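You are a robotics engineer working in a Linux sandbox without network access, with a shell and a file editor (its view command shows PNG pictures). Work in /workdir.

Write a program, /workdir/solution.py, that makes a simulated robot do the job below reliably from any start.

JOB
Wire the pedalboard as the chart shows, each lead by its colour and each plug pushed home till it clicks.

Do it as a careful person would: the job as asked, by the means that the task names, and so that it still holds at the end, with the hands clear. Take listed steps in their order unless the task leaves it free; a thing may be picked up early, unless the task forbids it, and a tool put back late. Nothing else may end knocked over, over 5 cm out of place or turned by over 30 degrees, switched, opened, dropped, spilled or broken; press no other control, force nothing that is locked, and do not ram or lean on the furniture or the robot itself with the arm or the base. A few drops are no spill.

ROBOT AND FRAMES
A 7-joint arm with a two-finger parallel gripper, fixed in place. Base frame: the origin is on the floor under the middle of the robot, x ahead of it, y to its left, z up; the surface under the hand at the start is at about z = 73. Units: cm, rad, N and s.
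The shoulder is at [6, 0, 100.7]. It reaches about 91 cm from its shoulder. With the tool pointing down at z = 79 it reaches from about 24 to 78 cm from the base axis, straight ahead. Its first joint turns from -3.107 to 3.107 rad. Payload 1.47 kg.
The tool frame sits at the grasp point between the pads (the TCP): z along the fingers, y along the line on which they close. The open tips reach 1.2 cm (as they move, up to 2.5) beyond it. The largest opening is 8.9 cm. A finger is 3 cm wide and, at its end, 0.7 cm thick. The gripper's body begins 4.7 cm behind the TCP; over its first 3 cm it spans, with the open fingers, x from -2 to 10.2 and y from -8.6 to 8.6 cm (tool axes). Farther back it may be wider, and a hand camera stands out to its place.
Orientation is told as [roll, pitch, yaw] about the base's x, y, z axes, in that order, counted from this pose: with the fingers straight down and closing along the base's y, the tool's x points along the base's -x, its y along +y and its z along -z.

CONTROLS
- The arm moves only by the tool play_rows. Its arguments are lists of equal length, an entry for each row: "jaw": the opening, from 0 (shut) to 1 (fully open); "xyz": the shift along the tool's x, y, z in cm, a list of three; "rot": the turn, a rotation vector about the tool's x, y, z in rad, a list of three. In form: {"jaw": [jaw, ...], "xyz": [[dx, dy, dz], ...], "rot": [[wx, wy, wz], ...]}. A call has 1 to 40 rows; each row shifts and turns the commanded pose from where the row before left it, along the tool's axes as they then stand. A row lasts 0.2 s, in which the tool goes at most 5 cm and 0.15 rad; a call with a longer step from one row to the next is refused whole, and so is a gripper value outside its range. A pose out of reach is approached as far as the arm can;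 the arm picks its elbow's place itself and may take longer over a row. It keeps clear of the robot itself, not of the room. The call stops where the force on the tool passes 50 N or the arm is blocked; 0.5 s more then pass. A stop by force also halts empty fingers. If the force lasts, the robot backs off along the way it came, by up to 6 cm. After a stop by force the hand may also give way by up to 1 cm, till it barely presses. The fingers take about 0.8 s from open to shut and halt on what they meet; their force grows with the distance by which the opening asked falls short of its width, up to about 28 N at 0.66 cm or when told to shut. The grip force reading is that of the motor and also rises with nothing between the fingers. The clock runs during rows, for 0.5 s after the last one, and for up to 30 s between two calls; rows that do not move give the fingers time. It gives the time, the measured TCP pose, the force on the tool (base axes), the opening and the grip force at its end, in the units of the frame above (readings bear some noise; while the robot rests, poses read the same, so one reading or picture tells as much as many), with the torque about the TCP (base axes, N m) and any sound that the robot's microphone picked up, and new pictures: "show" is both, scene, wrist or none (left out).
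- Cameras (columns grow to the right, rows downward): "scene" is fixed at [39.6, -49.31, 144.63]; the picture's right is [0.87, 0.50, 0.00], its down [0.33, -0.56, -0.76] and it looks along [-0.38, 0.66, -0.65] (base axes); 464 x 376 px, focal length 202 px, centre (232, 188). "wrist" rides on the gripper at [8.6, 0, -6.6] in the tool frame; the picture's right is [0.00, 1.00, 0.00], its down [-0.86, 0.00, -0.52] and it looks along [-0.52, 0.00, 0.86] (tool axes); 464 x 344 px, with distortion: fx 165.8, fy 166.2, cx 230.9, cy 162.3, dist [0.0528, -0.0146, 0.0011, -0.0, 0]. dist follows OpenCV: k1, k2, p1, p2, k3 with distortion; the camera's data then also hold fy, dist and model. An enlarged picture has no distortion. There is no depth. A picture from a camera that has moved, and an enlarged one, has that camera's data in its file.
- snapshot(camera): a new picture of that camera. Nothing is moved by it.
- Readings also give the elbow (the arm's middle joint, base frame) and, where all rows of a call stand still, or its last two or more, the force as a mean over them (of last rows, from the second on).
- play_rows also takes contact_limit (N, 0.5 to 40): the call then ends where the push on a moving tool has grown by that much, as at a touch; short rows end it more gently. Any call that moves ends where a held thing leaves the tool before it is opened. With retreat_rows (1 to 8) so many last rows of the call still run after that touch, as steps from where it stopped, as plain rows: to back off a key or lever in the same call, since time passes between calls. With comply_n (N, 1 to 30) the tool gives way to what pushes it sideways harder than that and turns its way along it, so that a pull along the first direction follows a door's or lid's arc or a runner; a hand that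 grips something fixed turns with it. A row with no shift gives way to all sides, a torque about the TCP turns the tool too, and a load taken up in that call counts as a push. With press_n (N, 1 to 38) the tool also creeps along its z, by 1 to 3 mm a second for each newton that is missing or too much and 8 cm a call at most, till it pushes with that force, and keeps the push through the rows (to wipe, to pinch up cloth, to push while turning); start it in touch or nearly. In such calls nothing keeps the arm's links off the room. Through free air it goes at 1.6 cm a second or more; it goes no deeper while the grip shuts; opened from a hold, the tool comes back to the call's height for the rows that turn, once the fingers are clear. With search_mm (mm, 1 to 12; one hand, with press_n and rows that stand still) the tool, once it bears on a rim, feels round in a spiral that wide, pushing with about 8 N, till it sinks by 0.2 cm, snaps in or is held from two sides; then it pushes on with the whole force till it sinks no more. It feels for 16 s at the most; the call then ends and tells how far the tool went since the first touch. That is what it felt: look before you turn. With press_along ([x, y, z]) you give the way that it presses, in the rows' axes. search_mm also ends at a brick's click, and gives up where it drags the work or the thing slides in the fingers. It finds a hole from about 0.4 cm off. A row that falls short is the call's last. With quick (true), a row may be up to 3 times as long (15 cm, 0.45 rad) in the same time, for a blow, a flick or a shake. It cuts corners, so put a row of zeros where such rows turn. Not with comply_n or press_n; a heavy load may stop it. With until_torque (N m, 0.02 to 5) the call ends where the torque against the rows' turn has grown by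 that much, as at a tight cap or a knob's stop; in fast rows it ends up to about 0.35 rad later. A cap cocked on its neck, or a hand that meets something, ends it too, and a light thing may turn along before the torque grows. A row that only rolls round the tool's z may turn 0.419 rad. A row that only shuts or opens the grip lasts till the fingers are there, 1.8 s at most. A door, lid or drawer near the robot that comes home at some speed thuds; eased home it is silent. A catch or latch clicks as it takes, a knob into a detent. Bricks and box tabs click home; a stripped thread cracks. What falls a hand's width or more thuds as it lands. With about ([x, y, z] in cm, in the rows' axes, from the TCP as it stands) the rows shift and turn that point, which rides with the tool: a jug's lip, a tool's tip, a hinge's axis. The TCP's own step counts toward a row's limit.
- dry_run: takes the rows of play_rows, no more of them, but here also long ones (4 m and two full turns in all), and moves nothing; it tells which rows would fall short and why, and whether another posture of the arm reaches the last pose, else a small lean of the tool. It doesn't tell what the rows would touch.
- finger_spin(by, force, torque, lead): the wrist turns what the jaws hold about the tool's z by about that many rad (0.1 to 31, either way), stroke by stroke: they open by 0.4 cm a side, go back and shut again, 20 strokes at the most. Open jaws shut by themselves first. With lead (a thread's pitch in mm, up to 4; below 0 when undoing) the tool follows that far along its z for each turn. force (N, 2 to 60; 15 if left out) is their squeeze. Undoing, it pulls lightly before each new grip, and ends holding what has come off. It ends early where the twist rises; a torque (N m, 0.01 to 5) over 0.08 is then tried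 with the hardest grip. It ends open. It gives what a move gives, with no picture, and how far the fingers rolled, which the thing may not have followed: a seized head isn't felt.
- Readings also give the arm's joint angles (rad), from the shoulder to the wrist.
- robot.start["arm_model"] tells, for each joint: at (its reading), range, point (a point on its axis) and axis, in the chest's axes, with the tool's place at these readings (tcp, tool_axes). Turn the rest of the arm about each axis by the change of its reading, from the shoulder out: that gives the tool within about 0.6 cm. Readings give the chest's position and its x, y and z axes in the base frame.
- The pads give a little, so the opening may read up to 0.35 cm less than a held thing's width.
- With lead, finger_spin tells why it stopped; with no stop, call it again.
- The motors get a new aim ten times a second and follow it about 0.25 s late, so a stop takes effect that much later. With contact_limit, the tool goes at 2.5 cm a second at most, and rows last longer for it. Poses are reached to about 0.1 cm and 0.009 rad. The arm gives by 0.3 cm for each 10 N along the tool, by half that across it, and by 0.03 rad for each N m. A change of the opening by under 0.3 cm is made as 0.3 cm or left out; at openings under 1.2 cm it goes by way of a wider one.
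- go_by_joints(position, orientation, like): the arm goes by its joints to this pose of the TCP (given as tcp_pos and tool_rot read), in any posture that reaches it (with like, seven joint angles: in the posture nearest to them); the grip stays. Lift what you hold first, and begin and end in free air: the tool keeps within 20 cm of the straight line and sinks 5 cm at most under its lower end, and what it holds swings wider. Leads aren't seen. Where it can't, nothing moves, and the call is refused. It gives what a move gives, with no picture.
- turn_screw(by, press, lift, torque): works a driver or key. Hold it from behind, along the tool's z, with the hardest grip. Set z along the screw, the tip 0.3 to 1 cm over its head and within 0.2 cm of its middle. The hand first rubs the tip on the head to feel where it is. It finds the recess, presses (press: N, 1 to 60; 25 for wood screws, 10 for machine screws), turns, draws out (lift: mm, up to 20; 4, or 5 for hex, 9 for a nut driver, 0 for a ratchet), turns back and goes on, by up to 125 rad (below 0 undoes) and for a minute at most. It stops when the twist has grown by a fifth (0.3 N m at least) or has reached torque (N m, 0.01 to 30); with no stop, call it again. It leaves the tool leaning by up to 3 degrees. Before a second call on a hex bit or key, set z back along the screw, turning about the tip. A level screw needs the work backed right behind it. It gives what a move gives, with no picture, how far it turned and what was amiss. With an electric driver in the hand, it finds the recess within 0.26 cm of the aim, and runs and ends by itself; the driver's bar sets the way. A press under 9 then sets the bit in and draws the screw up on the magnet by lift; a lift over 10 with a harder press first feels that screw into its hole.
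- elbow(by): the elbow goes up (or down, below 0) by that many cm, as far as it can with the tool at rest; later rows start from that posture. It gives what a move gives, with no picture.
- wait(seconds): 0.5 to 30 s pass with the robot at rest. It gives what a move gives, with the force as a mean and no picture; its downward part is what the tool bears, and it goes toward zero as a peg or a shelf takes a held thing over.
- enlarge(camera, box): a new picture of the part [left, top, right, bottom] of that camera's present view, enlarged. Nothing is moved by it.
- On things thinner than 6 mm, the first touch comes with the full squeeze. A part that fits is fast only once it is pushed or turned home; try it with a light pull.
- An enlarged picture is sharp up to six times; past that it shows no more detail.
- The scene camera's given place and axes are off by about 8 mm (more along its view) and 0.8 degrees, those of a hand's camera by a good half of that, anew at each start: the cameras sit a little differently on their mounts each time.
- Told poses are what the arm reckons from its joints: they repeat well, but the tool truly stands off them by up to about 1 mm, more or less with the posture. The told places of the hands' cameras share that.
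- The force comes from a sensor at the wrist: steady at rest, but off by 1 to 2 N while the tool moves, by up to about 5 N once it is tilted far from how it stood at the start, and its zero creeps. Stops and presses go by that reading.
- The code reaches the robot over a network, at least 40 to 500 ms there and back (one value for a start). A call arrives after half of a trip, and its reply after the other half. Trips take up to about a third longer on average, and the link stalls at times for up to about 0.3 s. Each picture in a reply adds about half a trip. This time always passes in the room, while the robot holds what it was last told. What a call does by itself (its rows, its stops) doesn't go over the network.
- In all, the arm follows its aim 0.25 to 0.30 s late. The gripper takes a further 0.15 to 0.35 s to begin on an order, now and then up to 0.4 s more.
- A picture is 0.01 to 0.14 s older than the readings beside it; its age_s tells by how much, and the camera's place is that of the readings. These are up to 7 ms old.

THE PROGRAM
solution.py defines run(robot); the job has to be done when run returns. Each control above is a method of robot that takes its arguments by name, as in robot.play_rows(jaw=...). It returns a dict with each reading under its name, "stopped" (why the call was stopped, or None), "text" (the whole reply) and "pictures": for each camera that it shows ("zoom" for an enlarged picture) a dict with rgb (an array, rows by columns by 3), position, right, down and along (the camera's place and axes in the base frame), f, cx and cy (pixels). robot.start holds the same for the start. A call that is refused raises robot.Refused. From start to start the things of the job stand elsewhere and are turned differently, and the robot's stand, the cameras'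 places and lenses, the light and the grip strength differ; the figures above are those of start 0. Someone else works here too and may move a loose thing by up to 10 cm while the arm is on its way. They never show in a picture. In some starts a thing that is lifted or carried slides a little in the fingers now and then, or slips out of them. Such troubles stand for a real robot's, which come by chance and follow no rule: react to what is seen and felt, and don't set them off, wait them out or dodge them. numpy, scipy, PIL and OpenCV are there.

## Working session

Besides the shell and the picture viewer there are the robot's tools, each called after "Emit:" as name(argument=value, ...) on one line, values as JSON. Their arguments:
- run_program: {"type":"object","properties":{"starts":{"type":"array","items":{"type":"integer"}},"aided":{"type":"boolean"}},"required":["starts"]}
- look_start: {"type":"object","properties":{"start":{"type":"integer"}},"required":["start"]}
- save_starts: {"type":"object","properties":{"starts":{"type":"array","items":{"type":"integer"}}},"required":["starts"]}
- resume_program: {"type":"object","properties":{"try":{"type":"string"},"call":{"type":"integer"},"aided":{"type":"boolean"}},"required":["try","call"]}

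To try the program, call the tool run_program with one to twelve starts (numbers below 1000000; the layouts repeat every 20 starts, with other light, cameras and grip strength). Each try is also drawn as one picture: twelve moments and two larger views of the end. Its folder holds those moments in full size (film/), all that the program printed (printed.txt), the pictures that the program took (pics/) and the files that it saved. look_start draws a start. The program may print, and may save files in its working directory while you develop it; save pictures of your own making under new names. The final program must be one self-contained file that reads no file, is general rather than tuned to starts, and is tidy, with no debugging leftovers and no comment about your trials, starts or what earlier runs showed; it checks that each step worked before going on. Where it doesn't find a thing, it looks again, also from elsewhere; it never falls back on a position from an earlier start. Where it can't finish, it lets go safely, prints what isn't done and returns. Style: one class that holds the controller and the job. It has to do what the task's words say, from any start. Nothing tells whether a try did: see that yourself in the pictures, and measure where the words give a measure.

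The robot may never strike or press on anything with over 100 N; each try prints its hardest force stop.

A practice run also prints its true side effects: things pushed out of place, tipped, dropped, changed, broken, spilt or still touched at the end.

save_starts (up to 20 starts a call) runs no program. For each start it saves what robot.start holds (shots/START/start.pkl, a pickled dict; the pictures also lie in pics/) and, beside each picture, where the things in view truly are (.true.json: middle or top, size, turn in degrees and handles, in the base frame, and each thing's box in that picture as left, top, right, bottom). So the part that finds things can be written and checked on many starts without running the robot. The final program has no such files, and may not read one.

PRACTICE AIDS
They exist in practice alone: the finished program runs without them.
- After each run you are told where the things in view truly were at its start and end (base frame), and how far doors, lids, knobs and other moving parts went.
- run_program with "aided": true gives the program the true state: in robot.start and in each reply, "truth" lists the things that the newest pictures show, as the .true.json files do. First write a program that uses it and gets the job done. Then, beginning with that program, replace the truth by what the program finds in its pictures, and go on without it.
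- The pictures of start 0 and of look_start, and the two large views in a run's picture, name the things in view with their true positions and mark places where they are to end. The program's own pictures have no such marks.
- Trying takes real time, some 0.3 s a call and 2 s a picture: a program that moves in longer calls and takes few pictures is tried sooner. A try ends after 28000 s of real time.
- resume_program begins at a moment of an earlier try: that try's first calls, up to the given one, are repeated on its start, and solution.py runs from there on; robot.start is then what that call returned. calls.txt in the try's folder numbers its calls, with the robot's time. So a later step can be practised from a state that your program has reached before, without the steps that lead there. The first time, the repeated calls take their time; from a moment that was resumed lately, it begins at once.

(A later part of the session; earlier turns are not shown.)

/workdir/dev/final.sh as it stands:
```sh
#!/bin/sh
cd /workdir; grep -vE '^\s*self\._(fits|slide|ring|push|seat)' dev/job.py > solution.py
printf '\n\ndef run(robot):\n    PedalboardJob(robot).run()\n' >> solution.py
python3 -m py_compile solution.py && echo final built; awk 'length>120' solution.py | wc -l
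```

```bash
cd /workdir; sed -n 380,700p dev/job.py
```

```text
            return np.concatenate(parts)

        first = np.r_[self.origin, self.yaw, self.mount, np.zeros(3 * len(sightings))]
        fit = least_squares(misfit, first, loss="soft_l1", f_scale=2.0, x_scale="jac")
        self.origin, self.yaw = fit.x[:3], fit.x[3]
        if with_mount:
            self.mount, self.height = fit.x[4:10], fit.x[2]
        return np.sqrt(np.mean(fit.fun ** 2))

    def lock_on_board(self):
        """From a rough pose of the board to a close one, by its row of rings; gives the views' sightings."""
        self.put_camera([-18.0, 0.0, 13.0], pitch=-0.35)
        views = [self.enlarge(self.place([[0, 0, -4], [0, sign * 22, -4], [0, sign * 22, 4]])) for sign in (1, -1)]
        shifts, yaws = np.arange(-4.0, 4.0, 0.25), np.arange(-0.14, 0.14, 0.01)
        grid = np.stack(np.meshgrid(shifts, shifts, np.arange(-2.0, 2.1, 0.4)), -1).reshape(-1, 3)
        points = np.array([grid[:, None] + SOCKETS[self.empty_sockets()] @ turn(yaw).T for yaw in yaws], np.float32)
        seen = np.zeros(points.shape[:-1], np.float32)
        for view in views:
            rings = self.ring_maps(view, (0.31, 0.36, 0.41, 0.47), half_width=27.0, half_height=5.0, cell=0.05)
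            score = cv2.dilate(ramp(np.max(rings.maps, 0), 0.6, 0.2), np.ones((13, 13), np.uint8))
            score = cv2.GaussianBlur(score, (0, 0), 5.0)
            eye = self.local(self.camera(view)[0])
            on_front = eye[1:] + (points - eye)[..., 1:] * (eye[0] / (eye[0] - points[..., :1]))
            cells = np.clip(np.round((on_front - rings.corner) / rings.cell).astype(int), 0, np.array(score.shape[::-1]) - 1)
            seen = np.maximum(seen, score[cells[..., 1], cells[..., 0]])
        k, best = np.unravel_index(seen.sum(-1).argmax(), seen.shape[:-1])
        self.origin, self.yaw = self.place(grid[best]), self.yaw + yaws[k]
        return [(view, self.find_rings(view, 0.6)) for view in views]

    def calibrate(self, sightings):
        """Look at the sockets with the hand turned several ways, to learn how the camera sits on it."""
        side = np.sign(self.reply["joint angles"][6]) or 1
        for point, heading, pitch, roll in (([-13.0, 0.0, 15.0], 0.0, 0.3, 0.0),
                                            ([-15.0, -4 * side, 14.0], 0.3 * side, -0.2, 0.4),
                                            ([-15.0, -4 * side, 14.0], 0.3 * side, -0.2, -0.4),
                                            ([-12.0, -12 * side, 14.0], 1.3 * side, 0.0, 0.0),
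                                            ([-12.0, 12 * side, 14.0], -1.3 * side, 0.0, 0.0),
                                            ([-18.0, 0.0, 9.0], -0.3 * side, -0.6, 0.0)):
            self.put_camera(point, heading, pitch, roll)
            view = self.enlarge(self.place([[0, y, z] for y in (-9, 9) for z in (-1, 1)]))
            sightings.append((view, self.find_rings(view, 1.1)))
            error = self.fit_board(sightings, with_mount=True)
        return error < 2.0 and sum(len(found) >= 2 for _, found in sightings) >= 6

    def look_round(self, first):
        """Some views to begin with, then pictures from high up of one part of the room after another."""
        yield first
        for azimuth in (0.8, 0.0, -0.8, 0.8, 1.6):
            self.yaw = azimuth
            self.travel(turn(azimuth) @ [42.0, 0.0, self.robot.start["tcp_pos"][2]], 0.6, 1)
            yield [self.snapshot(), self.snapshot("scene")]

    def overview(self):
        self.put_camera([-17.0, 0.0, 35.0])
        return [self.snapshot()]

    def find_board(self, first):
        """Measure the board's pose; the first time, the camera's seat on the hand as well."""
        for views in self.look_round(first):
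            for _ in range(2):
                if not self.guess_board(views):
                    break
                before, views = self.origin, self.overview()
                if self.guess_board(views) and np.linalg.norm(self.origin - before) < 6.0:
                    sightings = self.lock_on_board()
                    if len({index for _, found in sightings for index in found}) < 0.75 * len(self.empty_sockets()):
                        continue
                    if self.fit_board(sightings, with_mount=False) < 2.0 if self.leads else self.calibrate(sightings):
                        return
        raise Trouble("the pedalboard was not found")

    # ------------------------------------------------------------------ the chart

    def chart_wiring(self, view):
        """The sockets that the chart joins, by colour; None if it is not made out."""
        grid = plane(CHART_FOOT, [0, -1, 0], CHART_SLOPE, np.arange(-23.0, 23.0, 0.1), np.arange(6.0, 30.0, 0.1))
        sheet = self.sample(view, self.place(grid))
        sheet *= 220 / np.percentile(sheet.reshape(-1, 3), 80, axis=0)
        ink = {colour: hue_map(sheet, *hue) for colour, hue in LEAD_HUES.items()}
        wiring = {}
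        for number, box in enumerate(BOXES):
            block = hue_map(sheet, *BOX_HUES[box]) if box in BOX_HUES else ramp(-sheet.max(2), -95, 30)
            score, at = peak(cv2.blur(block, (96, 94), borderType=cv2.BORDER_CONSTANT))
            column, row = np.round(at).astype(int)
            if score < 0.4 or row < 60 or not 40 < column < sheet.shape[1] - 40:
                return None
            for i in range(3):
                stub = np.s_[row - 58:row - 53, column + 29 * i - 38:column + 29 * i - 19]
                widths = {colour: seen[stub].mean(0).sum() for colour, seen in ink.items()}
                colour, shade = max(widths, key=widths.get), sheet[stub].mean((0, 2))
                if widths[colour] > 2.0:
                    wiring.setdefault(colour, []).append(3 * number + i)
                elif shade.min() < 0.87 * shade.max():
                    wiring.setdefault("white", []).append(3 * number + i)
        in_pairs = all(len(ends) == 2 and TAKES_JACK[ends[0]] == TAKES_JACK[ends[1]] for ends in wiring.values())
        return wiring if wiring and in_pairs else None

    def read_chart(self):
        corners = [CHART_FOOT + [0, y, 0] + up * CHART_SLOPE for y in (-23, 23) for up in (3, 31)]
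        for point, pitch in (([-5, 0, 33], -0.55), ([-2, 3, 35], -0.45), ([-8, -3, 30], -0.6)):
            self.put_camera(point, pitch=pitch)
            wiring = self.chart_wiring(self.enlarge(self.place(corners)))
            if wiring:
                self.leads = [Record(colour=colour, kind=JACK if TAKES_JACK[ends[0]] else POWER, free=ends,
                                     plugged=[], loose=[], last=None) for colour, ends in wiring.items()]
                return
        raise Trouble("the chart could not be read")

    # ------------------------------------------------------------------ finding plugs

    def paint(self, view):
        """Give a view a map for each lead's colour and one for black, with the mat taken as grey."""
        mat = self.place(plane(UP * MAT_Z, [1, 0, 0], [0, 1, 0], np.arange(-19.0, -1.0, 0.5), np.arange(-40.0, 40.0, 0.5)))
        seen = self.sample(view, mat)[self.shows(view, mat)]
        if len(seen) > 50:
            brightness = seen.sum(1)
            self.grey = np.median(seen[brightness > np.percentile(brightness, 40)], 0)
        rgb = view.rgb * (120 / self.grey).astype(np.float32)
        eye, axes = self.camera(view)
        per_cm = view.focal[0] * -axes[2, 2] / (eye[2] - self.origin[2] - MAT_Z)
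        small = cv2.resize(rgb.max(2), None, fx=4 / per_cm, fy=4 / per_cm, interpolation=cv2.INTER_AREA)
        ground = cv2.medianBlur(np.clip(small, 0, 255).astype(np.uint8), 17)
        ground = np.clip(cv2.resize(ground, rgb.shape[1::-1]), 70, 170).astype(np.float32)
        view.maps = {colour: hue_map(rgb, *hue) for colour, hue in LEAD_HUES.items()}
        view.maps["white"] = ramp(rgb.min(2) / ground, 1.2, 0.3) * ramp(rgb.min(2) / (rgb.max(2) + 1), 0.72, 0.1)
        view.maps["black"] = ramp(-rgb.max(2) / ground, -0.55, 0.3)
        return view

    def in_full_view(self, view, points):
        """Whether a view would show the whole of a plug that lies at these points of the board's frame."""
        return np.all([self.shows(view, self.place(points + [x, y, 0.0])) for x in (-2.4, 2.4) for y in (-2.4, 2.4)], 0)

    def spot_plugs(self, view, lead, middle, reach):
        """The loose plugs of a lead that a view shows near a point, taken as lying on the mat; the best come first."""
        kind, cell = lead.kind, 0.1
        xs = np.arange(max(middle[0] - reach - 3.0, -27.0), min(middle[0] + reach + 3.0, 15.0), cell)
        ys = np.arange(middle[1] - reach - 3.0, middle[1] + reach + 3.0, cell)
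        grid = plane(UP * (MAT_Z + kind.radius), [1, 0, 0], [0, 1, 0], xs, ys)
        colour, black = (self.sample(view, self.place(grid), view.maps[name]) for name in (lead.colour, "black"))
        headings, scores, end, flank = np.radians(np.arange(0, 360, 10)), [], kind.length / 2, kind.radius
        for heading in headings:
            boot = zone(heading, -end - 0.7, -end - 0.25, -0.22, 0.22, cell)
            around = (0.15 * zone(heading, -end - 1.6, -end - 1.0, -0.15, 0.15, cell) - 0.3 * boot
                      - 0.3 * zone(heading, -end, end, flank + 0.2, flank + 0.5, cell)
                      - 0.3 * zone(heading, -end, end, -flank - 0.5, -flank - 0.2, cell)
                      - 0.2 * zone(heading, end + 0.3, end + 0.8, -flank, flank, cell))
            sides = [cv2.filter2D(colour, -1, around + zone(heading, 0.15 - end, end - 0.15, *edges, cell))
                     for edges in ((flank - 0.42, flank - 0.1), (0.1 - flank, 0.42 - flank))]
            scores.append(np.minimum(*sides) + 0.3 * cv2.filter2D(black, -1, boot))
        best, which = np.max(scores, 0), np.argmax(scores, 0)
        best[(grid[..., 0] > -0.5) & (np.abs(grid[..., 1]) < 22.5)] = 0
        usable = self.in_full_view(view, grid) & (np.abs(grid - middle)[..., :2].max(-1) < reach)
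        eye, plugs = self.local(self.camera(view)[0]), []
        for socket in lead.plugged:
            seated = SOCKETS[socket] - [end, 0, 0]
            behind = eye + (seated - eye) * (eye[2] - grid[0, 0, 2]) / (eye[2] - seated[2])
            best[np.linalg.norm(grid - behind, axis=-1) < 1.8] = 0
        while len(plugs) < len(lead.free) and best.max() > 0.8:
            at = np.unravel_index(best.argmax(), best.shape)
            if usable[at]:
                plugs.append(Record(lead=lead, centre=grid[at], heading=wrap(headings[which[at]]), pitch=0.0, view=view))
            best[np.linalg.norm(grid - grid[at], axis=-1) < 1.3] = 0
        return plugs

    def outline_match(self, view, kind, colour, centre, axis):
        """How well the outline of a plug's body in this pose (base frame) lies on an edge of its colour."""
        to_eye = self.camera(view)[0] - centre
        side = np.cross(axis, to_eye)
        side /= np.linalg.norm(side)
        points, outward = [], []
        for sign in (1, -1):
            end_on_show = sign * (axis @ to_eye) > kind.length / 2
            radius = STEM_RADIUS if end_on_show else kind.radius - 0.09
            angles = np.linspace(-0.22, 0.22, 7)[:, None] / radius
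            points += [sign * kind.length / 2 * axis + radius * (np.sin(angles) * side + np.cos(angles) * np.cross(side, axis)),
                       np.linspace(-0.38, 0.4, 9)[:, None] * kind.length * axis + sign * kind.radius * side]
            outward += [sign * axis] * 7 + [sign * side] * 9
        points, outward = np.concatenate(points), np.array(outward)
        steps = np.array([-0.22, -0.13, -0.05, 0.05, 0.13, 0.22])
        pixels = self.project(view, centre + points + steps[:, None, None] * outward)
        seen = map_coordinates(view.maps[colour], [pixels[..., 1], pixels[..., 0]], order=1)
        return seen[:3].mean() - seen[3:].mean()

    def plug_match(self, plug, views):
        centre, axis = self.place(plug.centre), turn(self.yaw) @ axis_of(plug)
        return np.mean([self.outline_match(view, plug.lead.kind, plug.lead.colour, centre, axis) for view in views])

    def fit_plug(self, plug, views, flat):
        """Fit a plug's pose to some views; if flat, as lying on the mat. Gives the fitted plug with its score."""

        def posed(x):
            z, pitch = (MAT_Z + plug.lead.kind.radius, 0.0) if flat else x[3:]
            return Record(lead=plug.lead, centre=np.array([x[0], x[1], z]), heading=wrap(x[2]), pitch=pitch)

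        x = np.array([*plug.centre[:2], plug.heading, plug.centre[2], plug.pitch])[:3 if flat else 5]
        for size in (1.0, 0.4):
            simplex = np.vstack([x, x + size * np.diag([0.2, 0.2, 0.12, 0.25, 0.15][:len(x)])])
            x = minimize(lambda trial: -self.plug_match(posed(trial), views), x, method="Nelder-Mead",
                         options=dict(initial_simplex=simplex, xatol=3e-3, fatol=1e-3)).x
        fitted = posed(x)
        fitted.score = self.plug_match(fitted, views)
        return fitted

    def look_down(self, eye, middle, reach):
        """A painted view of the mat around a point, with the camera at another."""
        self.put_camera(eye, slack=0.6)
        corners = [[x, middle[1] + y, MAT_Z] for x in (max(middle[0] - reach, -25), middle[0] + min(reach, 12))
                   for y in (-reach, reach)]
        return self.paint(self.enlarge(self.place(corners), margin=0))

    def note_plugs(self, view, middle, reach):
        """Bring the list of loose plugs up to date with what a view shows near a point."""
        for lead in self.leads:
            if lead.free:
                seen = self.spot_plugs(view, lead, middle, reach)
                elsewhere = [plug for plug in lead.loose if all(apart(plug, other) > 1.5 for other in seen)
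                             and (np.abs(plug.centre - middle)[:2].max() > reach - 0.5
                                  or not self.in_full_view(view, plug.centre))]
                lead.loose = (seen + elsewhere)[:len(lead.free)]

    def survey(self, eye_x=-16.0):
        """Look over the whole mat for loose plugs."""
        for y in (-24.0, 0.0, 24.0) if self.local(self.tcp)[1] < 0 else (24.0, 0.0, -24.0):
            middle = np.array([-8.0, y, MAT_Z])
            self.note_plugs(self.look_down([eye_x, 0.85 * y, 21.0], middle, 17.0), middle, 17.0)

    # ------------------------------------------------------------------ taking a plug

    def obstacles(self, but=None):
        """Points of the board and the plugs that the hand has to miss, each with the room that it needs."""
        points, room = [BOARD_POINTS], [np.full(len(BOARD_POINTS), 0.15)]
        for lead in self.leads:
            kind = lead.kind
            for socket in lead.plugged:
                points.append(SOCKETS[socket] - np.linspace(0, kind.length + kind.boot, 9)[:, None] * [1, 0, 0])
                room.append(np.r_[[kind.radius] * 7, 0.3, 0.3])
            for plug in lead.loose:
                if plug is not but:
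                    along = np.linspace(-kind.length / 2 - kind.boot, kind.length / 2 + kind.pin, 9)
                    points.append(plug.centre + along[:, None] * axis_of(plug))
                    room.append(np.where(np.abs(along) < kind.length / 2 + 0.2, kind.radius, STEM_RADIUS))
        return np.concatenate(points), np.concatenate(room)

    def plan_grip(self, plug):
        """The most upright grip on a plug that leaves the hand room, in the board's frame."""
        kind, (points, room), grips = plug.lead.kind, self.obstacles(but=plug), []
        opening = 2 * kind.radius + 0.8
        for roll in (0.0, 0.06, -0.06, 0.12, -0.12, 0.17, -0.17, 0.22, -0.22):
            axes = turn(plug.heading, plug.pitch, roll) @ POINTING_DOWN
            off_mat = plug.centre[2] - MAT_Z - 1.5 * abs(np.sin(plug.pitch))
            overlap = min(off_mat - 0.1 - (kind.radius + 1.0) * abs(np.sin(roll)), kind.radius + 0.1)
            position = plug.centre - axes @ [kind.length / 2 - kind.setback, 0.0, FINGERTIPS - overlap]
            gap = np.min(gap_to_hand((points - position) @ axes, opening) - room)
            grips.append(Record(position=position, axes=axes, roll=roll, opening=opening, gap=gap, overlap=overlap,
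                                cost=abs(roll) + 2 * max(0.1 - gap, 0)))
        return min(grips, key=lambda grip: grip.cost)

    def hover(self, position, heading, opening, socket, roll=0.0):
        """Stand at a point of the board's frame, with the wrist wound to suit a socket if there is a choice."""
        position = self.place(position)
        askew = heading - self.bearing(position)
        side = np.sign(askew) if abs(askew) > 0.2 else -1 if self.bearing(self.place(SOCKETS[socket])) > 0 else 1
        self.jaw = opening / FULL_OPENING
        self.travel(position, heading, side, roll=roll)

    def close_look(self, plug, socket):
        """Measure a plug's pose from two sides; the hand ends over it."""
        lead = plug.lead
        eye = plug.centre + [-5.0, -5.0 if plug.centre[1] > 20 else 5.0 * np.sign(plug.centre[1] or 1), 0.0]
        first = self.look_down([*eye[:2], 17.0], plug.centre, 9.0)
        self.note_plugs(first, plug.centre, 12.0)
        plug = min(lead.loose, key=lambda other: apart(plug, other), default=None)
        if plug is None or plug.view is not first:
            raise Trouble("the plug is not where it was")
        vars(plug).update(vars(self.fit_plug(plug, [first], flat=True)))
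        lead.last, grip = plug, self.plan_grip(plug)
        if grip.gap < -0.6:
            raise Trouble("there is no room to grip the plug")
        self.hover(grip.position - 7.0 * grip.axes[:, 2], plug.heading, grip.opening, socket, grip.roll)
        ray = self.local(self.camera(first)[0]) - plug.centre
        raised = [Record(lead=lead, centre=plug.centre + rise * ray / ray[2], heading=plug.heading, pitch=pitch)
                  for rise in np.arange(0.0, 5.0, 0.2) for pitch in (0.0, -0.35, 0.35)]
        square = np.array([[x, y, 0.0] for x in (-3.0, 3.0) for y in (-3.0, 3.0)]) @ turn(plug.heading).T
        views = [first, self.paint(self.enlarge(self.place([*(plug.centre + square), raised[-1].centre])))]
        flat = self.fit_plug(plug, views, flat=True)
        free = self.fit_plug(max(raised, key=lambda other: self.plug_match(other, views)), views, flat=False)
        self._fits = flat, free
        off_mat = free.centre[2] > flat.centre[2] + 0.5 or abs(free.pitch) > 0.14
        fitted = free if off_mat and free.score > flat.score + 0.08 else flat
        if fitted.score < 0.55:
            raise Trouble("the plug is not where it was")
        vars(plug).update(vars(fitted))
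        return plug

    def take(self, plug):
        """Grip a plug that the hand stands over."""
        grip, lead = self.plan_grip(plug), plug.lead
        if grip.gap < -0.1 or abs(plug.pitch) > 0.5:
            raise Trouble("there is no room to grip the plug")
        position, axes = self.place(grip.position), turn(self.yaw) @ grip.axes
        self.go(position - 5.0 * axes[:, 2], axes)
        self.feel_way(position, axes, 5.0, 0.4)
        short = (position - self.tcp) @ self.axes
        if np.abs(short[:2]).max() > 0.3 or short[2] > max(grip.overlap - 0.15, 0.15):
            raise Trouble("something is in the way of the fingers")
        self.open_to(0.0)
        if abs(self.opening - 2 * lead.kind.radius) > 0.2:
            raise Trouble("the fingers did not close on the plug")
        centre = (self.place(plug.centre) - self.tcp) @ self.axes * [1, 0, 1]
        self.held = Record(lead=lead, kind=lead.kind, heading=plug.heading, taken=centre, centre=centre, pitch=0.0)
        lead.loose = [other for other in lead.loose if other is not plug]

    def find_cord(self, lead, near):
        """A grip on a stretch of a lead's cord, as close to a point as there is room; None if none is seen."""
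        middle, cell = np.array([np.clip(near[0], -13.0, -8.0), near[1], MAT_Z]), 0.1
        views = [self.look_down([middle[0] + x, middle[1] + y, 18.0], middle, 12.0) for x, y in ((-7, -5), (-7, 5), (1, 0))]
        headings, options = np.radians(np.arange(-90, 90, 15)), []
        for height in lead.kind.cord + np.arange(0.0, 4.0, 0.4):
            grid = plane(middle + height * UP, [1, 0, 0], [0, 1, 0], *[np.arange(-12.0, 12.0, cell)] * 2)
            seen = {colour: [self.sample(view, self.place(grid), view.maps[colour]) for view in views]
                    for colour in {other.colour for other in self.leads}}
```

```bash
cd /workdir; sed -n 700,1040p dev/job.py; cat dev/build.sh; cat dev/hooks.py; cat dev/exp3.py
```

```text
                    for colour in {other.colour for other in self.leads}}
            own, clutter = np.min(seen[lead.colour], 0), np.mean(np.max(list(seen.values()), 0), 0)
            scores = [cv2.filter2D(own, -1, zone(heading, -1.3, 1.3, -0.12, 0.12, cell))
                      - sum(cv2.filter2D(clutter, -1, zone(heading, -1.6, 1.6, edge, edge + 1.2, cell)) for edge in (-1.7, 0.5))
                      for heading in headings]
            best, which = np.max(scores, 0), np.argmax(scores, 0)
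            cost = np.linalg.norm(grid - near, axis=-1) + 0.5 * height - 8.0 * best
            for socket in lead.plugged:
                cost += 2.0 * np.maximum(7.0 - np.linalg.norm(grid - SOCKETS[socket] + [4.0, 0, 0], axis=-1), 0)
            for at in zip(*np.nonzero((best > 0.5) & (grid[..., 0] > -19.0))):
                options.append((cost[at], grid[at], headings[which[at]]))
        points, room = self.obstacles()
        for _, point, heading in sorted(options, key=lambda option: option[0])[::5]:
            position = np.array([*point[:2], max(point[2] - 0.8, MAT_Z + 0.05) + FINGERTIPS])
            if np.min(gap_to_hand((points - position) @ turn(heading) @ POINTING_DOWN, 1.6) - room) > 0.1:
                return Record(position=position, heading=heading)
        return None

    def draw_out(self, lead):
        """Pull a plug that is hidden or hard to grip into the open, by its cord."""
        plug = lead.last
        grip = plug and self.find_cord(lead, plug.centre - 4.0 * axis_of(plug))
        if not grip:
            raise Trouble("no free stretch of the cord was found")
        way = (grip.position - plug.centre) * [1, 1, 0]
        goal = grip.position + 7.0 * way / np.linalg.norm(way) + 1.0 * UP
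        goal[0] = np.clip(goal[0], -18.0, -12.0)
        self.hover(grip.position + 7.0 * UP, grip.heading, 1.6, lead.free[0])
        axes = self.facing(grip.heading)
        self.feel_way(self.place(grip.position), axes, 5.0, 0.4)
        self.open_to(0.0)
        if self.opening > 0.1:
            self.feel_way(self.aim + UP, axes, 5.0, 0.4)
            self.feel_way(self.place(goal), axes, 5.0, 0.4)
            plug.centre = plug.centre + (self.local(self.tcp) - grip.position) * [1, 1, 0]
        self.release(2.0)
        lead.loose = [other for other in lead.loose if other is not plug] + [plug]

    # ------------------------------------------------------------------ carrying a plug

    def holding(self, centre, heading=0.0, roll=0.0):
        """The hand's pose that puts the held plug, level, at a point of the board's frame."""
        axes = turn(self.yaw + heading, 0.0, roll) @ turn(0.0, -self.held.pitch) @ POINTING_DOWN
        return self.place(centre) - axes @ self.held.centre, axes

    def way_over(self, centre, heading, height, roll=0.0):
        """Poses that draw the held plug back from the boxes, lift it and bring it over a place, at a height."""
        held, (over, axes) = self.held, self.holding([*centre[:2], height], heading, roll)
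        tip = self.local(self.aim + self.aim_axes @ (held.centre - [held.kind.length / 2 + held.kind.pin, 0, 0]))
        raised = self.aim - self.aim_axes[:, 2] * (0.8 if tip[2] < -2 else 0.0)
        back = raised + turn(self.yaw)[:, 0] * (min(-4.5 - tip[0], 0.0) if abs(tip[1]) < 23 else 0.0)
        lifted = np.array([*(back - self.aim_axes[:, 2])[:2], max(over[2], back[2])])
        parts = np.linspace(0, 1, int(abs(heading - held.heading) / 2.0) + 2)[1:-1]
        between = [(lifted + part * (over - lifted), self.facing(held.heading + part * (heading - held.heading)))
                   for part in parts]
        return [(place, self.aim_axes) for place in (raised, back, lifted)] + between + [(over, axes)]

    def move_held(self, poses):
        for position, axes in poses:
            if np.allclose(position, self.aim) and np.allclose(axes, self.aim_axes):
                continue
            arrived = self.feel_way(position, axes, 8.0, 0.5)
            self.held.heading += wrap(heading_of(-self.aim_axes[:, 0]) - self.yaw - self.held.heading)
            if self.opening < 1.4 * self.held.kind.radius:
                self.note_held(self.local(self.tcp))
                self.held = None
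                raise Trouble("the plug slipped out of the fingers")
            if not arrived:
                raise Trouble("the plug was held up on its way")

    def note_held(self, point):
        """Expect the held plug on the mat under a point."""
        lead = self.held.lead
        lead.last = Record(lead=lead, centre=np.array([*point[:2], MAT_Z + lead.kind.radius]), view=None,
                           heading=wrap(self.held.heading), pitch=0.0)
        lead.loose.append(lead.last)

    def release(self, width):
        """Take any push off, open the fingers and rise."""
        self.go(self.tcp)
        self.open_to(width)
        self.held = None
        back = self.aim + 0.2 * self.aim_axes[:, 0]
        self.follow([(back, self.aim_axes), (back - 6.0 * self.aim_axes[:, 2], self.aim_axes)], step=1.5)

    def put_back(self):
        """Lay the held plug on the mat, clear of the boxes: where it was taken, or nearby if something lies there."""
        held, was = self.held, self.held.lead.last
        resting, inward = MAT_Z + held.kind.radius, -np.sign(was.centre[1])
        for x, y in ((0.0, 0.0), (0.0, 4.5 * inward), (-3.5, 2.5 * inward), (0.0, -4.5 * inward)):
            centre = np.array([np.clip(was.centre[0] + x, -17.0, -5.5 - held.kind.pin), was.centre[1] + y, resting])
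            low = self.local(self.tcp)[2] < 0 and np.linalg.norm(self.local(self.tcp) - centre) < 8
            try:
                self.move_held(self.way_over(centre, was.heading, -1.5 if low else 3.0))
            except Trouble:
                if not self.held:
                    return
            here = self.local(self.aim + self.aim_axes @ held.centre)
            self.feel_way(self.aim + (resting + 0.1 - here[2]) * UP, self.aim_axes, 4.0, 0.4)
            if self.local(self.tcp + self.axes @ held.centre)[2] < resting + 0.5:
                break
        self.note_held(here)
        self.release(2 * held.kind.radius + 0.8)

    def ready_for(self, socket):
        """Where the held plug's middle waits: in front of a socket, with the camera seeing it between the fingers."""
        kind = self.held.kind
        return SOCKETS[socket] + [-kind.length / 2 - kind.pin - 1.4, np.clip(0.6 * self.mount[1], -0.55, 0.55), 0.0]

    def carry_to(self, socket):
        """Bring the held plug in line with its socket, a little short of it; gives the hand's roll about the plug.

        Near the end of the wrist's range a roll helps it; failing that, the hand turns the long way round.
        """
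        ready, side = self.ready_for(socket), np.sign(self.reply["joint angles"][6])
        for heading, roll in ((0.0, 0.0), (0.0, 0.15 * side), (0.0, 0.3 * side), (2 * np.pi * side, 0.0)):
            way = self.way_over(ready - [2.6, 0.0, 0.0], heading, 3.0, roll)
            way += [self.holding(point, 0.0, roll) for point in (ready + 3.0 * UP, ready)]
            if self.can_follow(way + [self.holding(point, -0.04 * side, roll) for point in (ready, SOCKETS[socket])]):
                self.move_held(way)
                return roll
        raise Trouble("the arm cannot bring the plug to its socket")

    def look_ahead(self):
        """A picture along the held plug, from its cord to what lies before its tip."""
        front = self.held.kind.length / 2 + self.held.kind.pin + 1.4
        corners = [[x, y, z] for x, z in ((3.5, 0.0), (-front, -1.8)) for y in (-2.0, 2.0)]
        return self.enlarge(self.tcp + (self.held.taken + corners) @ self.axes.T, margin=0)

    def in_hand(self, view, points):
        """What a view from the hand's camera shows at a grid of points in the tool's frame."""
        lens = self.lens
        return self.sample(Record(**{**vars(view), "position": lens.position, "axes": lens.axes, "tool": lens.tool}),
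                           points)

    def held_marks(self):
        """The circles where the held plug's cord ends and where its body ends: middle in the hand, and radius."""
        kind, centre = self.held.kind, self.held.taken + [0.0, self.aside, 0.0]
        half = kind.length / 2
        return (centre + [half + kind.boot, 0.0, 0.0], kind.cord), (centre - [half, 0.0, 0.0], kind.radius)

    def held_edges(self, view):
        """How far ahead of their due places the two marks of the held plug appear."""
        ahead, angles, strips = np.arange(-0.8, 0.8, 0.02), np.linspace(-1.0, 1.0, 11), []
        for (middle, radius), arc in zip(self.held_marks(), (0.5, 0.9)):
            rim = middle + radius * np.c_[0 * angles, np.sin(arc * angles), -np.cos(arc * angles)]
            strips.append(self.in_hand(view, rim - ahead[:, None, None] * [1, 0, 0]))
        cord_end = highest(ahead, -gaussian_filter1d(np.log(strips[0].max(2) + 30).mean(1), 2.5, order=1))
        change = np.linalg.norm(gaussian_filter1d(np.log(strips[1] + 12), 2.5, axis=0, order=1), axis=-1).mean(1)
        return cord_end, highest(ahead, change * (1 - 0.5 * ramp(ahead, cord_end + 0.28, 0.2)))

    def boot_aside(self, view):
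        """How far beside the hand's middle the held plug's black boot appears, which tells the camera's error."""
        rear = self.held_marks()[0][0] - [self.held_edges(view)[0], self.aside, 0.0]
        across = np.arange(-40, 41) * 0.02
        boot = self.in_hand(view, plane(rear, [0, 1, 0], [-1, 0, 0], across, np.arange(0.1, 0.4, 0.05)))
        slope = gaussian_filter1d(np.sqrt(boot.max(2)).mean(0), 1.5, order=1)
        flanks = np.max([np.roll(slope, -half) - np.roll(slope, half) for half in range(12, 22)], 0)
        return highest(across[28:-28], flanks[28:-28])

    def follow_slide(self, view):
        """Work out how the held plug has shifted along itself and tilted between the pads."""
        held, eye = self.held, self.camera(self.lens)[0]
        self.aside = self.boot_aside(view)
        effects = [[1.0, radius + middle[0] * (eye[0] - middle[0]) / (middle[2] - radius - eye[2])]
                   for middle, radius in self.held_marks()]
        shift, pitch = np.linalg.solve(effects, self.held_edges(view))
        self._slide = shift, pitch
        held.pitch = pitch if abs(pitch) > 0.025 else 0.0
        ahead = shift - held.taken[0]
        held.centre = np.array([-ahead, self.aside, held.taken[2] + ahead * held.pitch])
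        if abs(pitch) > 0.25 or ahead + held.kind.length / 2 + 2.6 * min(pitch, 0.0) < 1.35:
            raise Trouble("the plug has slid too far in the fingers")

    # ------------------------------------------------------------------ plugging in

    def follow_socket(self, view, socket):
        """Find a socket's ring ahead of the held plug and follow the little that the board creeps; tells if found."""
        rings = self.ring_maps(view, (0.41 if TAKES_JACK[socket] else 0.36,), 1.3, 1.3, SOCKETS[socket, 1], 0.03)
        score, at = peak(rings.maps[0])
        eye, ring = self.local(self.camera(view)[0]), np.array([0.0, *(rings.corner + rings.cell * at)])
        crept = eye + (ring - eye) * eye[2] / (eye[2] - ring[2]) - SOCKETS[socket]
        self._ring = score, crept
        if score > 0.5:
            self.origin = self.place(crept)
        return score > 0.5

    def rock(self, socket):
        """Rock the pushed plug up and down about its socket's mouth, to free it where it binds."""
        mouth, across = self.place(SOCKETS[socket]), turn(self.yaw)[:, 1]
        tilts = [Rotation.from_rotvec(angle * across).as_matrix() for angle in (0.05, -0.05, 0.0)]
        self.follow([(mouth + tilt @ (self.aim - mouth), tilt @ self.aim_axes) for tilt in tilts], swing=0.015)

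    def push_home(self, socket, roll, rise):
        """Push the held plug straight into its socket, aimed higher by the rise; tells whether it clicked."""
        kind, forward = self.held.kind, turn(self.yaw)[:, 0]
        home, axes = self.holding(SOCKETS[socket] + [-kind.length / 2, 0.0, rise], 0.0, roll)
        shift = np.zeros(3)
        for gap in (0.8, 0.3):
            lag = self.aim - self.tcp
            shift = 0.5 * (shift + lag - (lag @ forward) * forward)
            self.go(home + shift - (kind.pin + gap) * forward, axes, step=0.3)
        rest, depth, push, rocked, self.clicked = self.force, -kind.pin - 0.2, 0.0, 0, False
        while depth < 1.3 and push < 19.0 and rocked < 3 and not self.clicked:
            depth += np.clip((17.0 - push) / 28.0, 0.2, 0.6)
            if self.go(home + shift + depth * forward, axes, step=0.2):
                break
            push, reached = (rest - self.force) @ forward, (self.tcp - home) @ forward
            self._push = depth, (self.tcp - home) @ turn(self.yaw), (self.force - rest) @ turn(self.yaw)
            if push > 9.0 and reached < min(0.4 - kind.pin, -1.5):
                break
            if push > 17.5 and not self.clicked:
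                self.rock(socket)
                push, rocked = (rest - self.force) @ forward, rocked + 1
        if not self.clicked:
            self.go(home + shift - (kind.pin + 1.4) * forward, axes, step=0.4)
        return self.clicked

    def plug_in(self, socket):
        """Bring the held plug home, aiming higher or lower where it does not go in; else measure the board anew."""
        lead, roll = self.held.lead, self.carry_to(socket)
        for rise in (0.0, 0.22, -0.22, 0.45):
            view = self.look_ahead()
            self.follow_slide(view)
            if not self.follow_socket(view, socket) and not self.board_checked:
                break
            if self.push_home(socket, roll, rise):
                self.release(2 * lead.kind.radius + 0.8)
                self.board_checked = False
                lead.free.remove(socket)
                lead.plugged.append(socket)
                return
            self.move_held([self.holding(self.ready_for(socket), 0.0, roll)])
        self.put_back()
        self.find_board(self.overview())
        self.board_checked = True
        self.survey()
        raise Trouble("the plug did not find its socket")

    # ------------------------------------------------------------------ the job

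    def choose(self, lead, rank):
        """The plug to take next, ranked by the room that it leaves the hand, and the free socket nearest to it."""
        if not lead.loose:
            self.survey()
        if not lead.loose:
            raise Trouble("no loose plug was found")
        plugs = sorted(lead.loose, key=lambda plug: 100 * self.plan_grip(plug).cost + plug.centre[0])
        plug = plugs[rank % len(plugs)]
        return plug, min(lead.free, key=lambda socket: abs(SOCKETS[socket, 1] - plug.centre[1]))

    def let_go(self):
        """After a step has failed: lay down what is held, or else open the fingers, and rise."""
        if self.held:
            self.put_back()
        if self.local(self.tcp)[2] < 4.0:
            self.release(max(self.opening, 2.0))

    def stand_clear(self):
        self.go([*self.aim[:2], max(self.aim[2], self.height + 22.0)])

    def wire(self, lead):
        """Plug in the free ends of a lead, going on after mishaps."""
        misses = 0
        for _ in range(10):
            if not lead.free:
                return
            try:
                if misses == 3:
                    misses = 0
                    self.draw_out(lead)
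                misses += 1
                plug, socket = self.choose(lead, misses - 1)
                self.take(self.close_look(plug, socket))
                misses = 0
                self.plug_in(socket)
            except Trouble as trouble:
                print(f"{lead.colour} lead: {trouble}")
                self.let_go()

    def is_home(self, view, lead, socket):
        """Whether a view shows a plug of the lead with its body right at the socket."""
        gaps = np.arange(-0.4, 2.5, 0.1)
        places = [SOCKETS[socket] - [lead.kind.length / 2 + gap, 0.0, 0.0] for gap in gaps]
        scores = [self.plug_match(Record(lead=lead, centre=place, heading=0.0, pitch=0.0), [view]) for place in places]
        self._seat.append((socket, round(float(max(scores)), 2), round(gaps[np.argmax(scores)], 1)))
        return max(scores) > 0.4 and gaps[np.argmax(scores)] < 0.65

    def check_sockets(self):
        """Look at all plugs from up to three places; one that is not seen at home counts as free again."""
        doubtful = [(lead, socket) for lead in self.leads for socket in lead.plugged]
        self._seat = []
        for eye_x, eye_y in ((-9.0, 9.0), (-5.0, 13.0), (-14.0, 5.5)):
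            for side in (1, -1):
                if any(side * SOCKETS[socket, 1] > 0 for _, socket in doubtful):
                    self.put_camera([eye_x, side * eye_y, 17.0], slack=0.6)
                    view = self.paint(self.enlarge(self.place([[x, side * y, 0] for x in (-8, 1) for y in (0, 20)])))
                    doubtful = [(lead, socket) for lead, socket in doubtful
                                if side * SOCKETS[socket, 1] < 0 or not self.is_home(view, lead, socket)]
        for lead, socket in doubtful:
            lead.plugged.remove(socket)
            lead.free.append(socket)

    def turn_of(self, lead):
        """Soft leads that lie where the stiff ones will arch go first, the other soft ones last."""
        aside = np.mean([abs(plug.centre[1]) for plug in lead.loose] or [40.0])
        return 1 if lead.kind is JACK else 0 if aside < 13 else 2, aside

    def wire_all(self):
        pictures = self.robot.start["pictures"]
        self.find_board([self.view(picture, name == "wrist") for name, picture in pictures.items()])
        self.read_chart()
        for _ in range(3):
            self.survey()
            for lead in sorted(self.leads, key=self.turn_of):
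                self.wire(lead)
            self.check_sockets()
            if not any(lead.free for lead in self.leads):
                return

    def run(self):
        for step in (self.wire_all, self.let_go, self.stand_clear):
            try:
                step()
            except (Trouble, self.robot.Refused) as trouble:
                print(f"Stopped: {trouble}.")
        if not self.leads:
            print("Not done: no lead is plugged in.")
        elif not any(lead.free for lead in self.leads):
            print("Done: all plugs have clicked home.")
        for lead in self.leads:
            for socket in lead.free:
                print(f"Not done: the {lead.colour} lead is not in socket {socket + 1} from the left.")
#!/bin/sh
cd /workdir; cat dev/job.py dev/hooks.py dev/exp2.py $1 > solution.py; python3 -m py_compile solution.py && echo built

# ---- development wrapper (not part of the final program)
import pickle, time, sys, traceback, functools
class Spy:
    """Records every call and reply."""
    def __init__(s, robot):
        s._r=robot; s.start=robot.start; s.Refused=robot.Refused; s.log=[]; s.job=None; s.n=0; s.truth={}
    def __getattr__(s, name):
        f=getattr(s._r,name)
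        def call(**k):
            s.n+=1
            fr=sys._getframe(1); stack=[]
            while fr and len(stack)<8:
                stack.append(fr.f_code.co_name); fr=fr.f_back
            r=f(**k); j=s.job
            s.log.append(dict(n=s.n,name=name,args=k,reply=r,stack=stack,origin=j.origin.copy(),yaw=j.yaw,mount=j.mount.copy(),tcp=j.tcp,axes=j.axes,note=dict(getattr(j,'_note',{}))))
            if r.get('stopped') and 'as much as was asked' not in r['stopped'] or r.get('heard') not in (None,'snap') or 'out of reach' in r['text']: print(f'   [{s.n}] t={r.get("time")} {stack[1:4]} heard={r.get("heard")} stopped={(r.get("stopped") or "")[:110]}')
            return r
        return call
    def save(s):
        pickle.dump(dict(start=s.start,log=s.log),open('log.pkl','wb'))

# ---- simulated mishaps, for practice only
import random
class Clumsy(Dev):
    def __init__(s,r):
        super().__init__(r); s.rng=random.Random(int(abs(r.start['tcp_pos'][0]*1000+r.start['tcp_pos'][1]*77+float(r.start['pictures']['wrist']['rgb'].sum()))))
        s.done=0; s.drops=set(s.rng.sample(range(10),3)); s.put={s.rng.choice(range(10))}; s.drop=False
    def count(s): return sum(len(l.plugged) for l in s.leads)
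    def carry_to(s,so):
        s.drop=s.count() in s.drops; s.drops.discard(s.count())
        try: return super().carry_to(so)
        finally: s.drop=False
    def move_held(s,poses):
        if not s.drop: return super().move_held(poses)
        s.drop=False; k=s.rng.choice([2,3,3,3,len(poses)-2,len(poses)-1]); f=s.rng.uniform(.2,.95)
        super().move_held(poses[:k])
        p,a=poses[k]; a2=s.aim_axes@Rotation.from_rotvec(f*Rotation.from_matrix(s.aim_axes.T@a).as_rotvec()).as_matrix()
        super().move_held([(s.aim+f*(p-s.aim),a2)])
        print(s.t(),'  DROP',s.held.lead.colour,len(s.held.lead.plugged),s.local(s.tcp),round(s.held.heading,2))
        s.open_to(2.4); s.go(s.aim+3.0*UP); s.open_to(0.0)
        return super().move_held(poses[k:])
    def follow_slide(s,v):
        super().follow_slide(v)
        if s.count() in s.put:
            s.put=set(); raise Trouble('PRETENDED slide')
Dev=Clumsy
```

```bash
cd /workdir; cat dev/exp2.py; cat dev/calls.py; cat dev/sh.py; cat dev/t21.py; ls runs/015_start1; ./dev/final.sh; cp solution.py dev/solution_v4_final.py
```

```text
np.set_printoptions(precision=2,suppress=True,linewidth=220)
class Dev(PedalboardJob):
    def truth(s,colour,near):
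        for e in s.robot.log[::-1]:
            T=e['reply'].get('truth')
            if T:
                c=[(near-s.local(t['centre']),t.get('tilt',90)-90) for t in T if t['name'].startswith(colour) and 'plug' in t['name']]
                return min(c,key=lambda x:np.linalg.norm(x[0])) if c else ('-',)
        return ('-',)
    def t(s): return f"[{s.robot.n} t={s.reply['time']:.0f}]"
    def calibrate(s,sg):
        r=super().calibrate(sg); print(s.t(),'board',r,s.origin,round(s.yaw,4),s.mount.round(3).tolist()); return r
    def survey(s,*a,**k):
        super().survey(*a,**k); print(s.t(),'survey',' '.join(f"{l.colour[0]}{p.centre[:2].round(1)}h{p.heading:.1f}" for l in s.leads for p in l.loose))
    def close_look(s,*a):
        s._fits=()
        try: return super().close_look(*a)
        finally:
            if s._fits:
                f,g=s._fits; k=f.lead.kind; b=g if g.score>f.score+.08 and (g.centre[2]>f.centre[2]+.5 or abs(g.pitch)>.14) else f
                print(s.t(),'fit',f.lead.colour,f.centre[:2],f"h{f.heading:.2f} s{f.score:.2f} | dz{g.centre[2]-f.centre[2]:.2f} p{g.pitch:.2f} s{g.score:.2f}",'err',*s.truth(f.lead.colour,b.centre+axis_of(b)*(k.pin-.8)/2))
    def take(s,p):
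        g=s.plan_grip(p)
        try: return super().take(p)
        finally: print(s.t(),f'  take roll {g.roll} gap {g.gap:.2f} open {s.opening}',s.local(s.tcp)-g.position,'j7',s.reply['joint angles'][6],'q',np.round(s.reply['joint angles'],1)[:3])
    def carry_to(s,so):
        n=s.robot.n; r=super().carry_to(so)
        dry=sum(e['name']=='dry_run' for e in s.robot.log[n:])
        print(s.t(),'  carry',so,'roll',r,'dry',dry,'open',s.opening,'q',np.round(s.reply['joint angles'],1)[[0,2,6]]); return r
    def put_back(s): print(s.t(),'  put back'); return super().put_back()
    def rock(s,so):
        f=s.force; super().rock(so); print(s.t(),'  rock',s._push[0].round(2),s._push[1],f@turn(s.yaw),'->',s.force@turn(s.yaw),s.clicked)
    def find_cord(s,l,n):
        g=super().find_cord(l,n); print(s.t(),'  cord near',n,g); return g
    def check_sockets(s):
        super().check_sockets(); print(s.t(),'seats',' '.join(f'{a}:{b}/{c}' for a,b,c in s._seat))
    def look_ahead(s):
        s._note={'held':s.held.taken.copy(),'colour':s.held.lead.colour}; v=super().look_ahead(); s._note={}; return v
    def follow_slide(s,v):
        try: super().follow_slide(v)
        finally:
            k=s.held.kind; c=s.local(s.tcp+s.axes@(s.held.taken-[(k.pin-.8)/2,0,0]))
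            print(s.t(),f'  slide {s._slide[0]:.2f} up {-np.degrees(s._slide[1]):.1f} aside {s.aside:.2f} truth err',*s.truth(s.held.lead.colour,c))
    def follow_socket(s,v,so):
        r=super().follow_socket(v,so); print(s.t(),f'  ring {s._ring[0]:.2f}',s._ring[1]); return r
    def push_home(s,so,roll,rise):
        n=s.robot.n; r=super().push_home(so,roll,rise); print(s.t(),'  push',so,r,rise,f'{s._push[0]:.2f}',*s._push[1:],'max',max(np.linalg.norm(e['reply']['wrist_force']) for e in s.robot.log[n:] if e['name']=='play_rows').round(1)); return r
def run(robot):
    import contextlib,io
    spy=Spy(robot); j=Dev(spy); spy.job=j
    with open('dev.txt','w') as f, contextlib.redirect_stdout(f):
        try: j.run()
        finally: spy.save()
    T=open('dev.txt').read().split('\n')
    print(T[-2],[t[:45] for t in T if ' lead: ' in t][:8],'retries',sum('push' in t and 'False' in t for t in T),'rocks',sum(' rock ' in t for t in T))
from lg import *
np.set_printoptions(precision=2,suppress=True,linewidth=200)
for a in sys.argv[1:]:
    run,rs=a.split(':'); j,L=load(run)
    for t in rs.split(','):
        lo,hi=map(int,t.split('-'))
        for e in L[lo-1:hi]:
            r=e['reply']; j.origin,j.yaw=e['origin'],e['yaw']
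            if 'tcp_pos' in r:
                print(e['n'],'/'.join([s for s in e['stack'] if s not in('go','follow')][:2]),j.local(r['tcp_pos']),f"h{J.wrap(r['tool_rot'][2]-j.yaw):.2f}",np.array(r['wrist_force'])@J.turn(j.yaw),r['opening'],r.get('heard') or '',(r['stopped'] or '')[:70].replace('the force on the tool','F'),'REACH' if 'out of reach' in r['text'] else '')
        print()
from lg import *
# python3 sh.py cols scale run:n,n,n run:lo-hi
ims=[];lab=[]
for a in sys.argv[3:]:
    r,ns=a.split(':'); j,L=load(r); P=pics(L)
    for t in ns.split(','):
        lo,hi=(map(int,t.split('-')) if '-' in t else (int(t),int(t)))
        if hi==0: lo=hi=P[-1]['n']
        for e in P:
            if lo<=e['n']<=hi: ims.append(bgr(list(e['reply']['pictures'].values())[0]['rgb'])); lab.append(f"{r[4:]} {e['n']}")
mont(ims,'/workdir/dev/a.png',int(sys.argv[1]),float(sys.argv[2]),lab)
from lg import *
from scipy.spatial.transform import Rotation as R
np.set_printoptions(precision=2,suppress=True,linewidth=200)
j,L=load(sys.argv[1]); aim,ax=j.tcp,j.axes; lo,hi=int(sys.argv[2]),int(sys.argv[3]); prev=np.zeros(3)
for e in L[:hi]:
    r=e['reply']
    if e['name'] not in('play_rows','go_by_joints'): continue
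    tcp=np.array(r['tcp_pos']); axes=J.turn(*r['tool_rot'][::-1])@J.POINTING_DOWN
    if e['name']=='go_by_joints': aim=np.array(e['args']['position']); ax=J.turn(e['args']['orientation'][2])@J.POINTING_DOWN
    else:
        for d,w in zip(e['args']['xyz'],e['args']['rot']): aim=aim+ax@d; ax=ax@R.from_rotvec(w).as_matrix()
    rs=r['stopped'] or 'out of reach' in r['text']
    if e['n']>=lo: print(e['n'],'/'.join([s for s in e['stack'] if s not in('go','follow')][:2]),len(e['args'].get('xyz',[])),tcp-aim,(R.from_matrix(axes@ax.T).as_rotvec()*100),'RESET' if rs else '',np.round(r['joint angles'],1)[[0,1,2,6]],r['text'].split('\n')[-1][:80] if 'chest' not in r['text'].split('\n')[-1] else '')
    if rs: aim,ax=tcp,axes
calls.txt
dev.txt
film
film.png
log.pkl
pics
printed.txt
solution.py
final built
7
```

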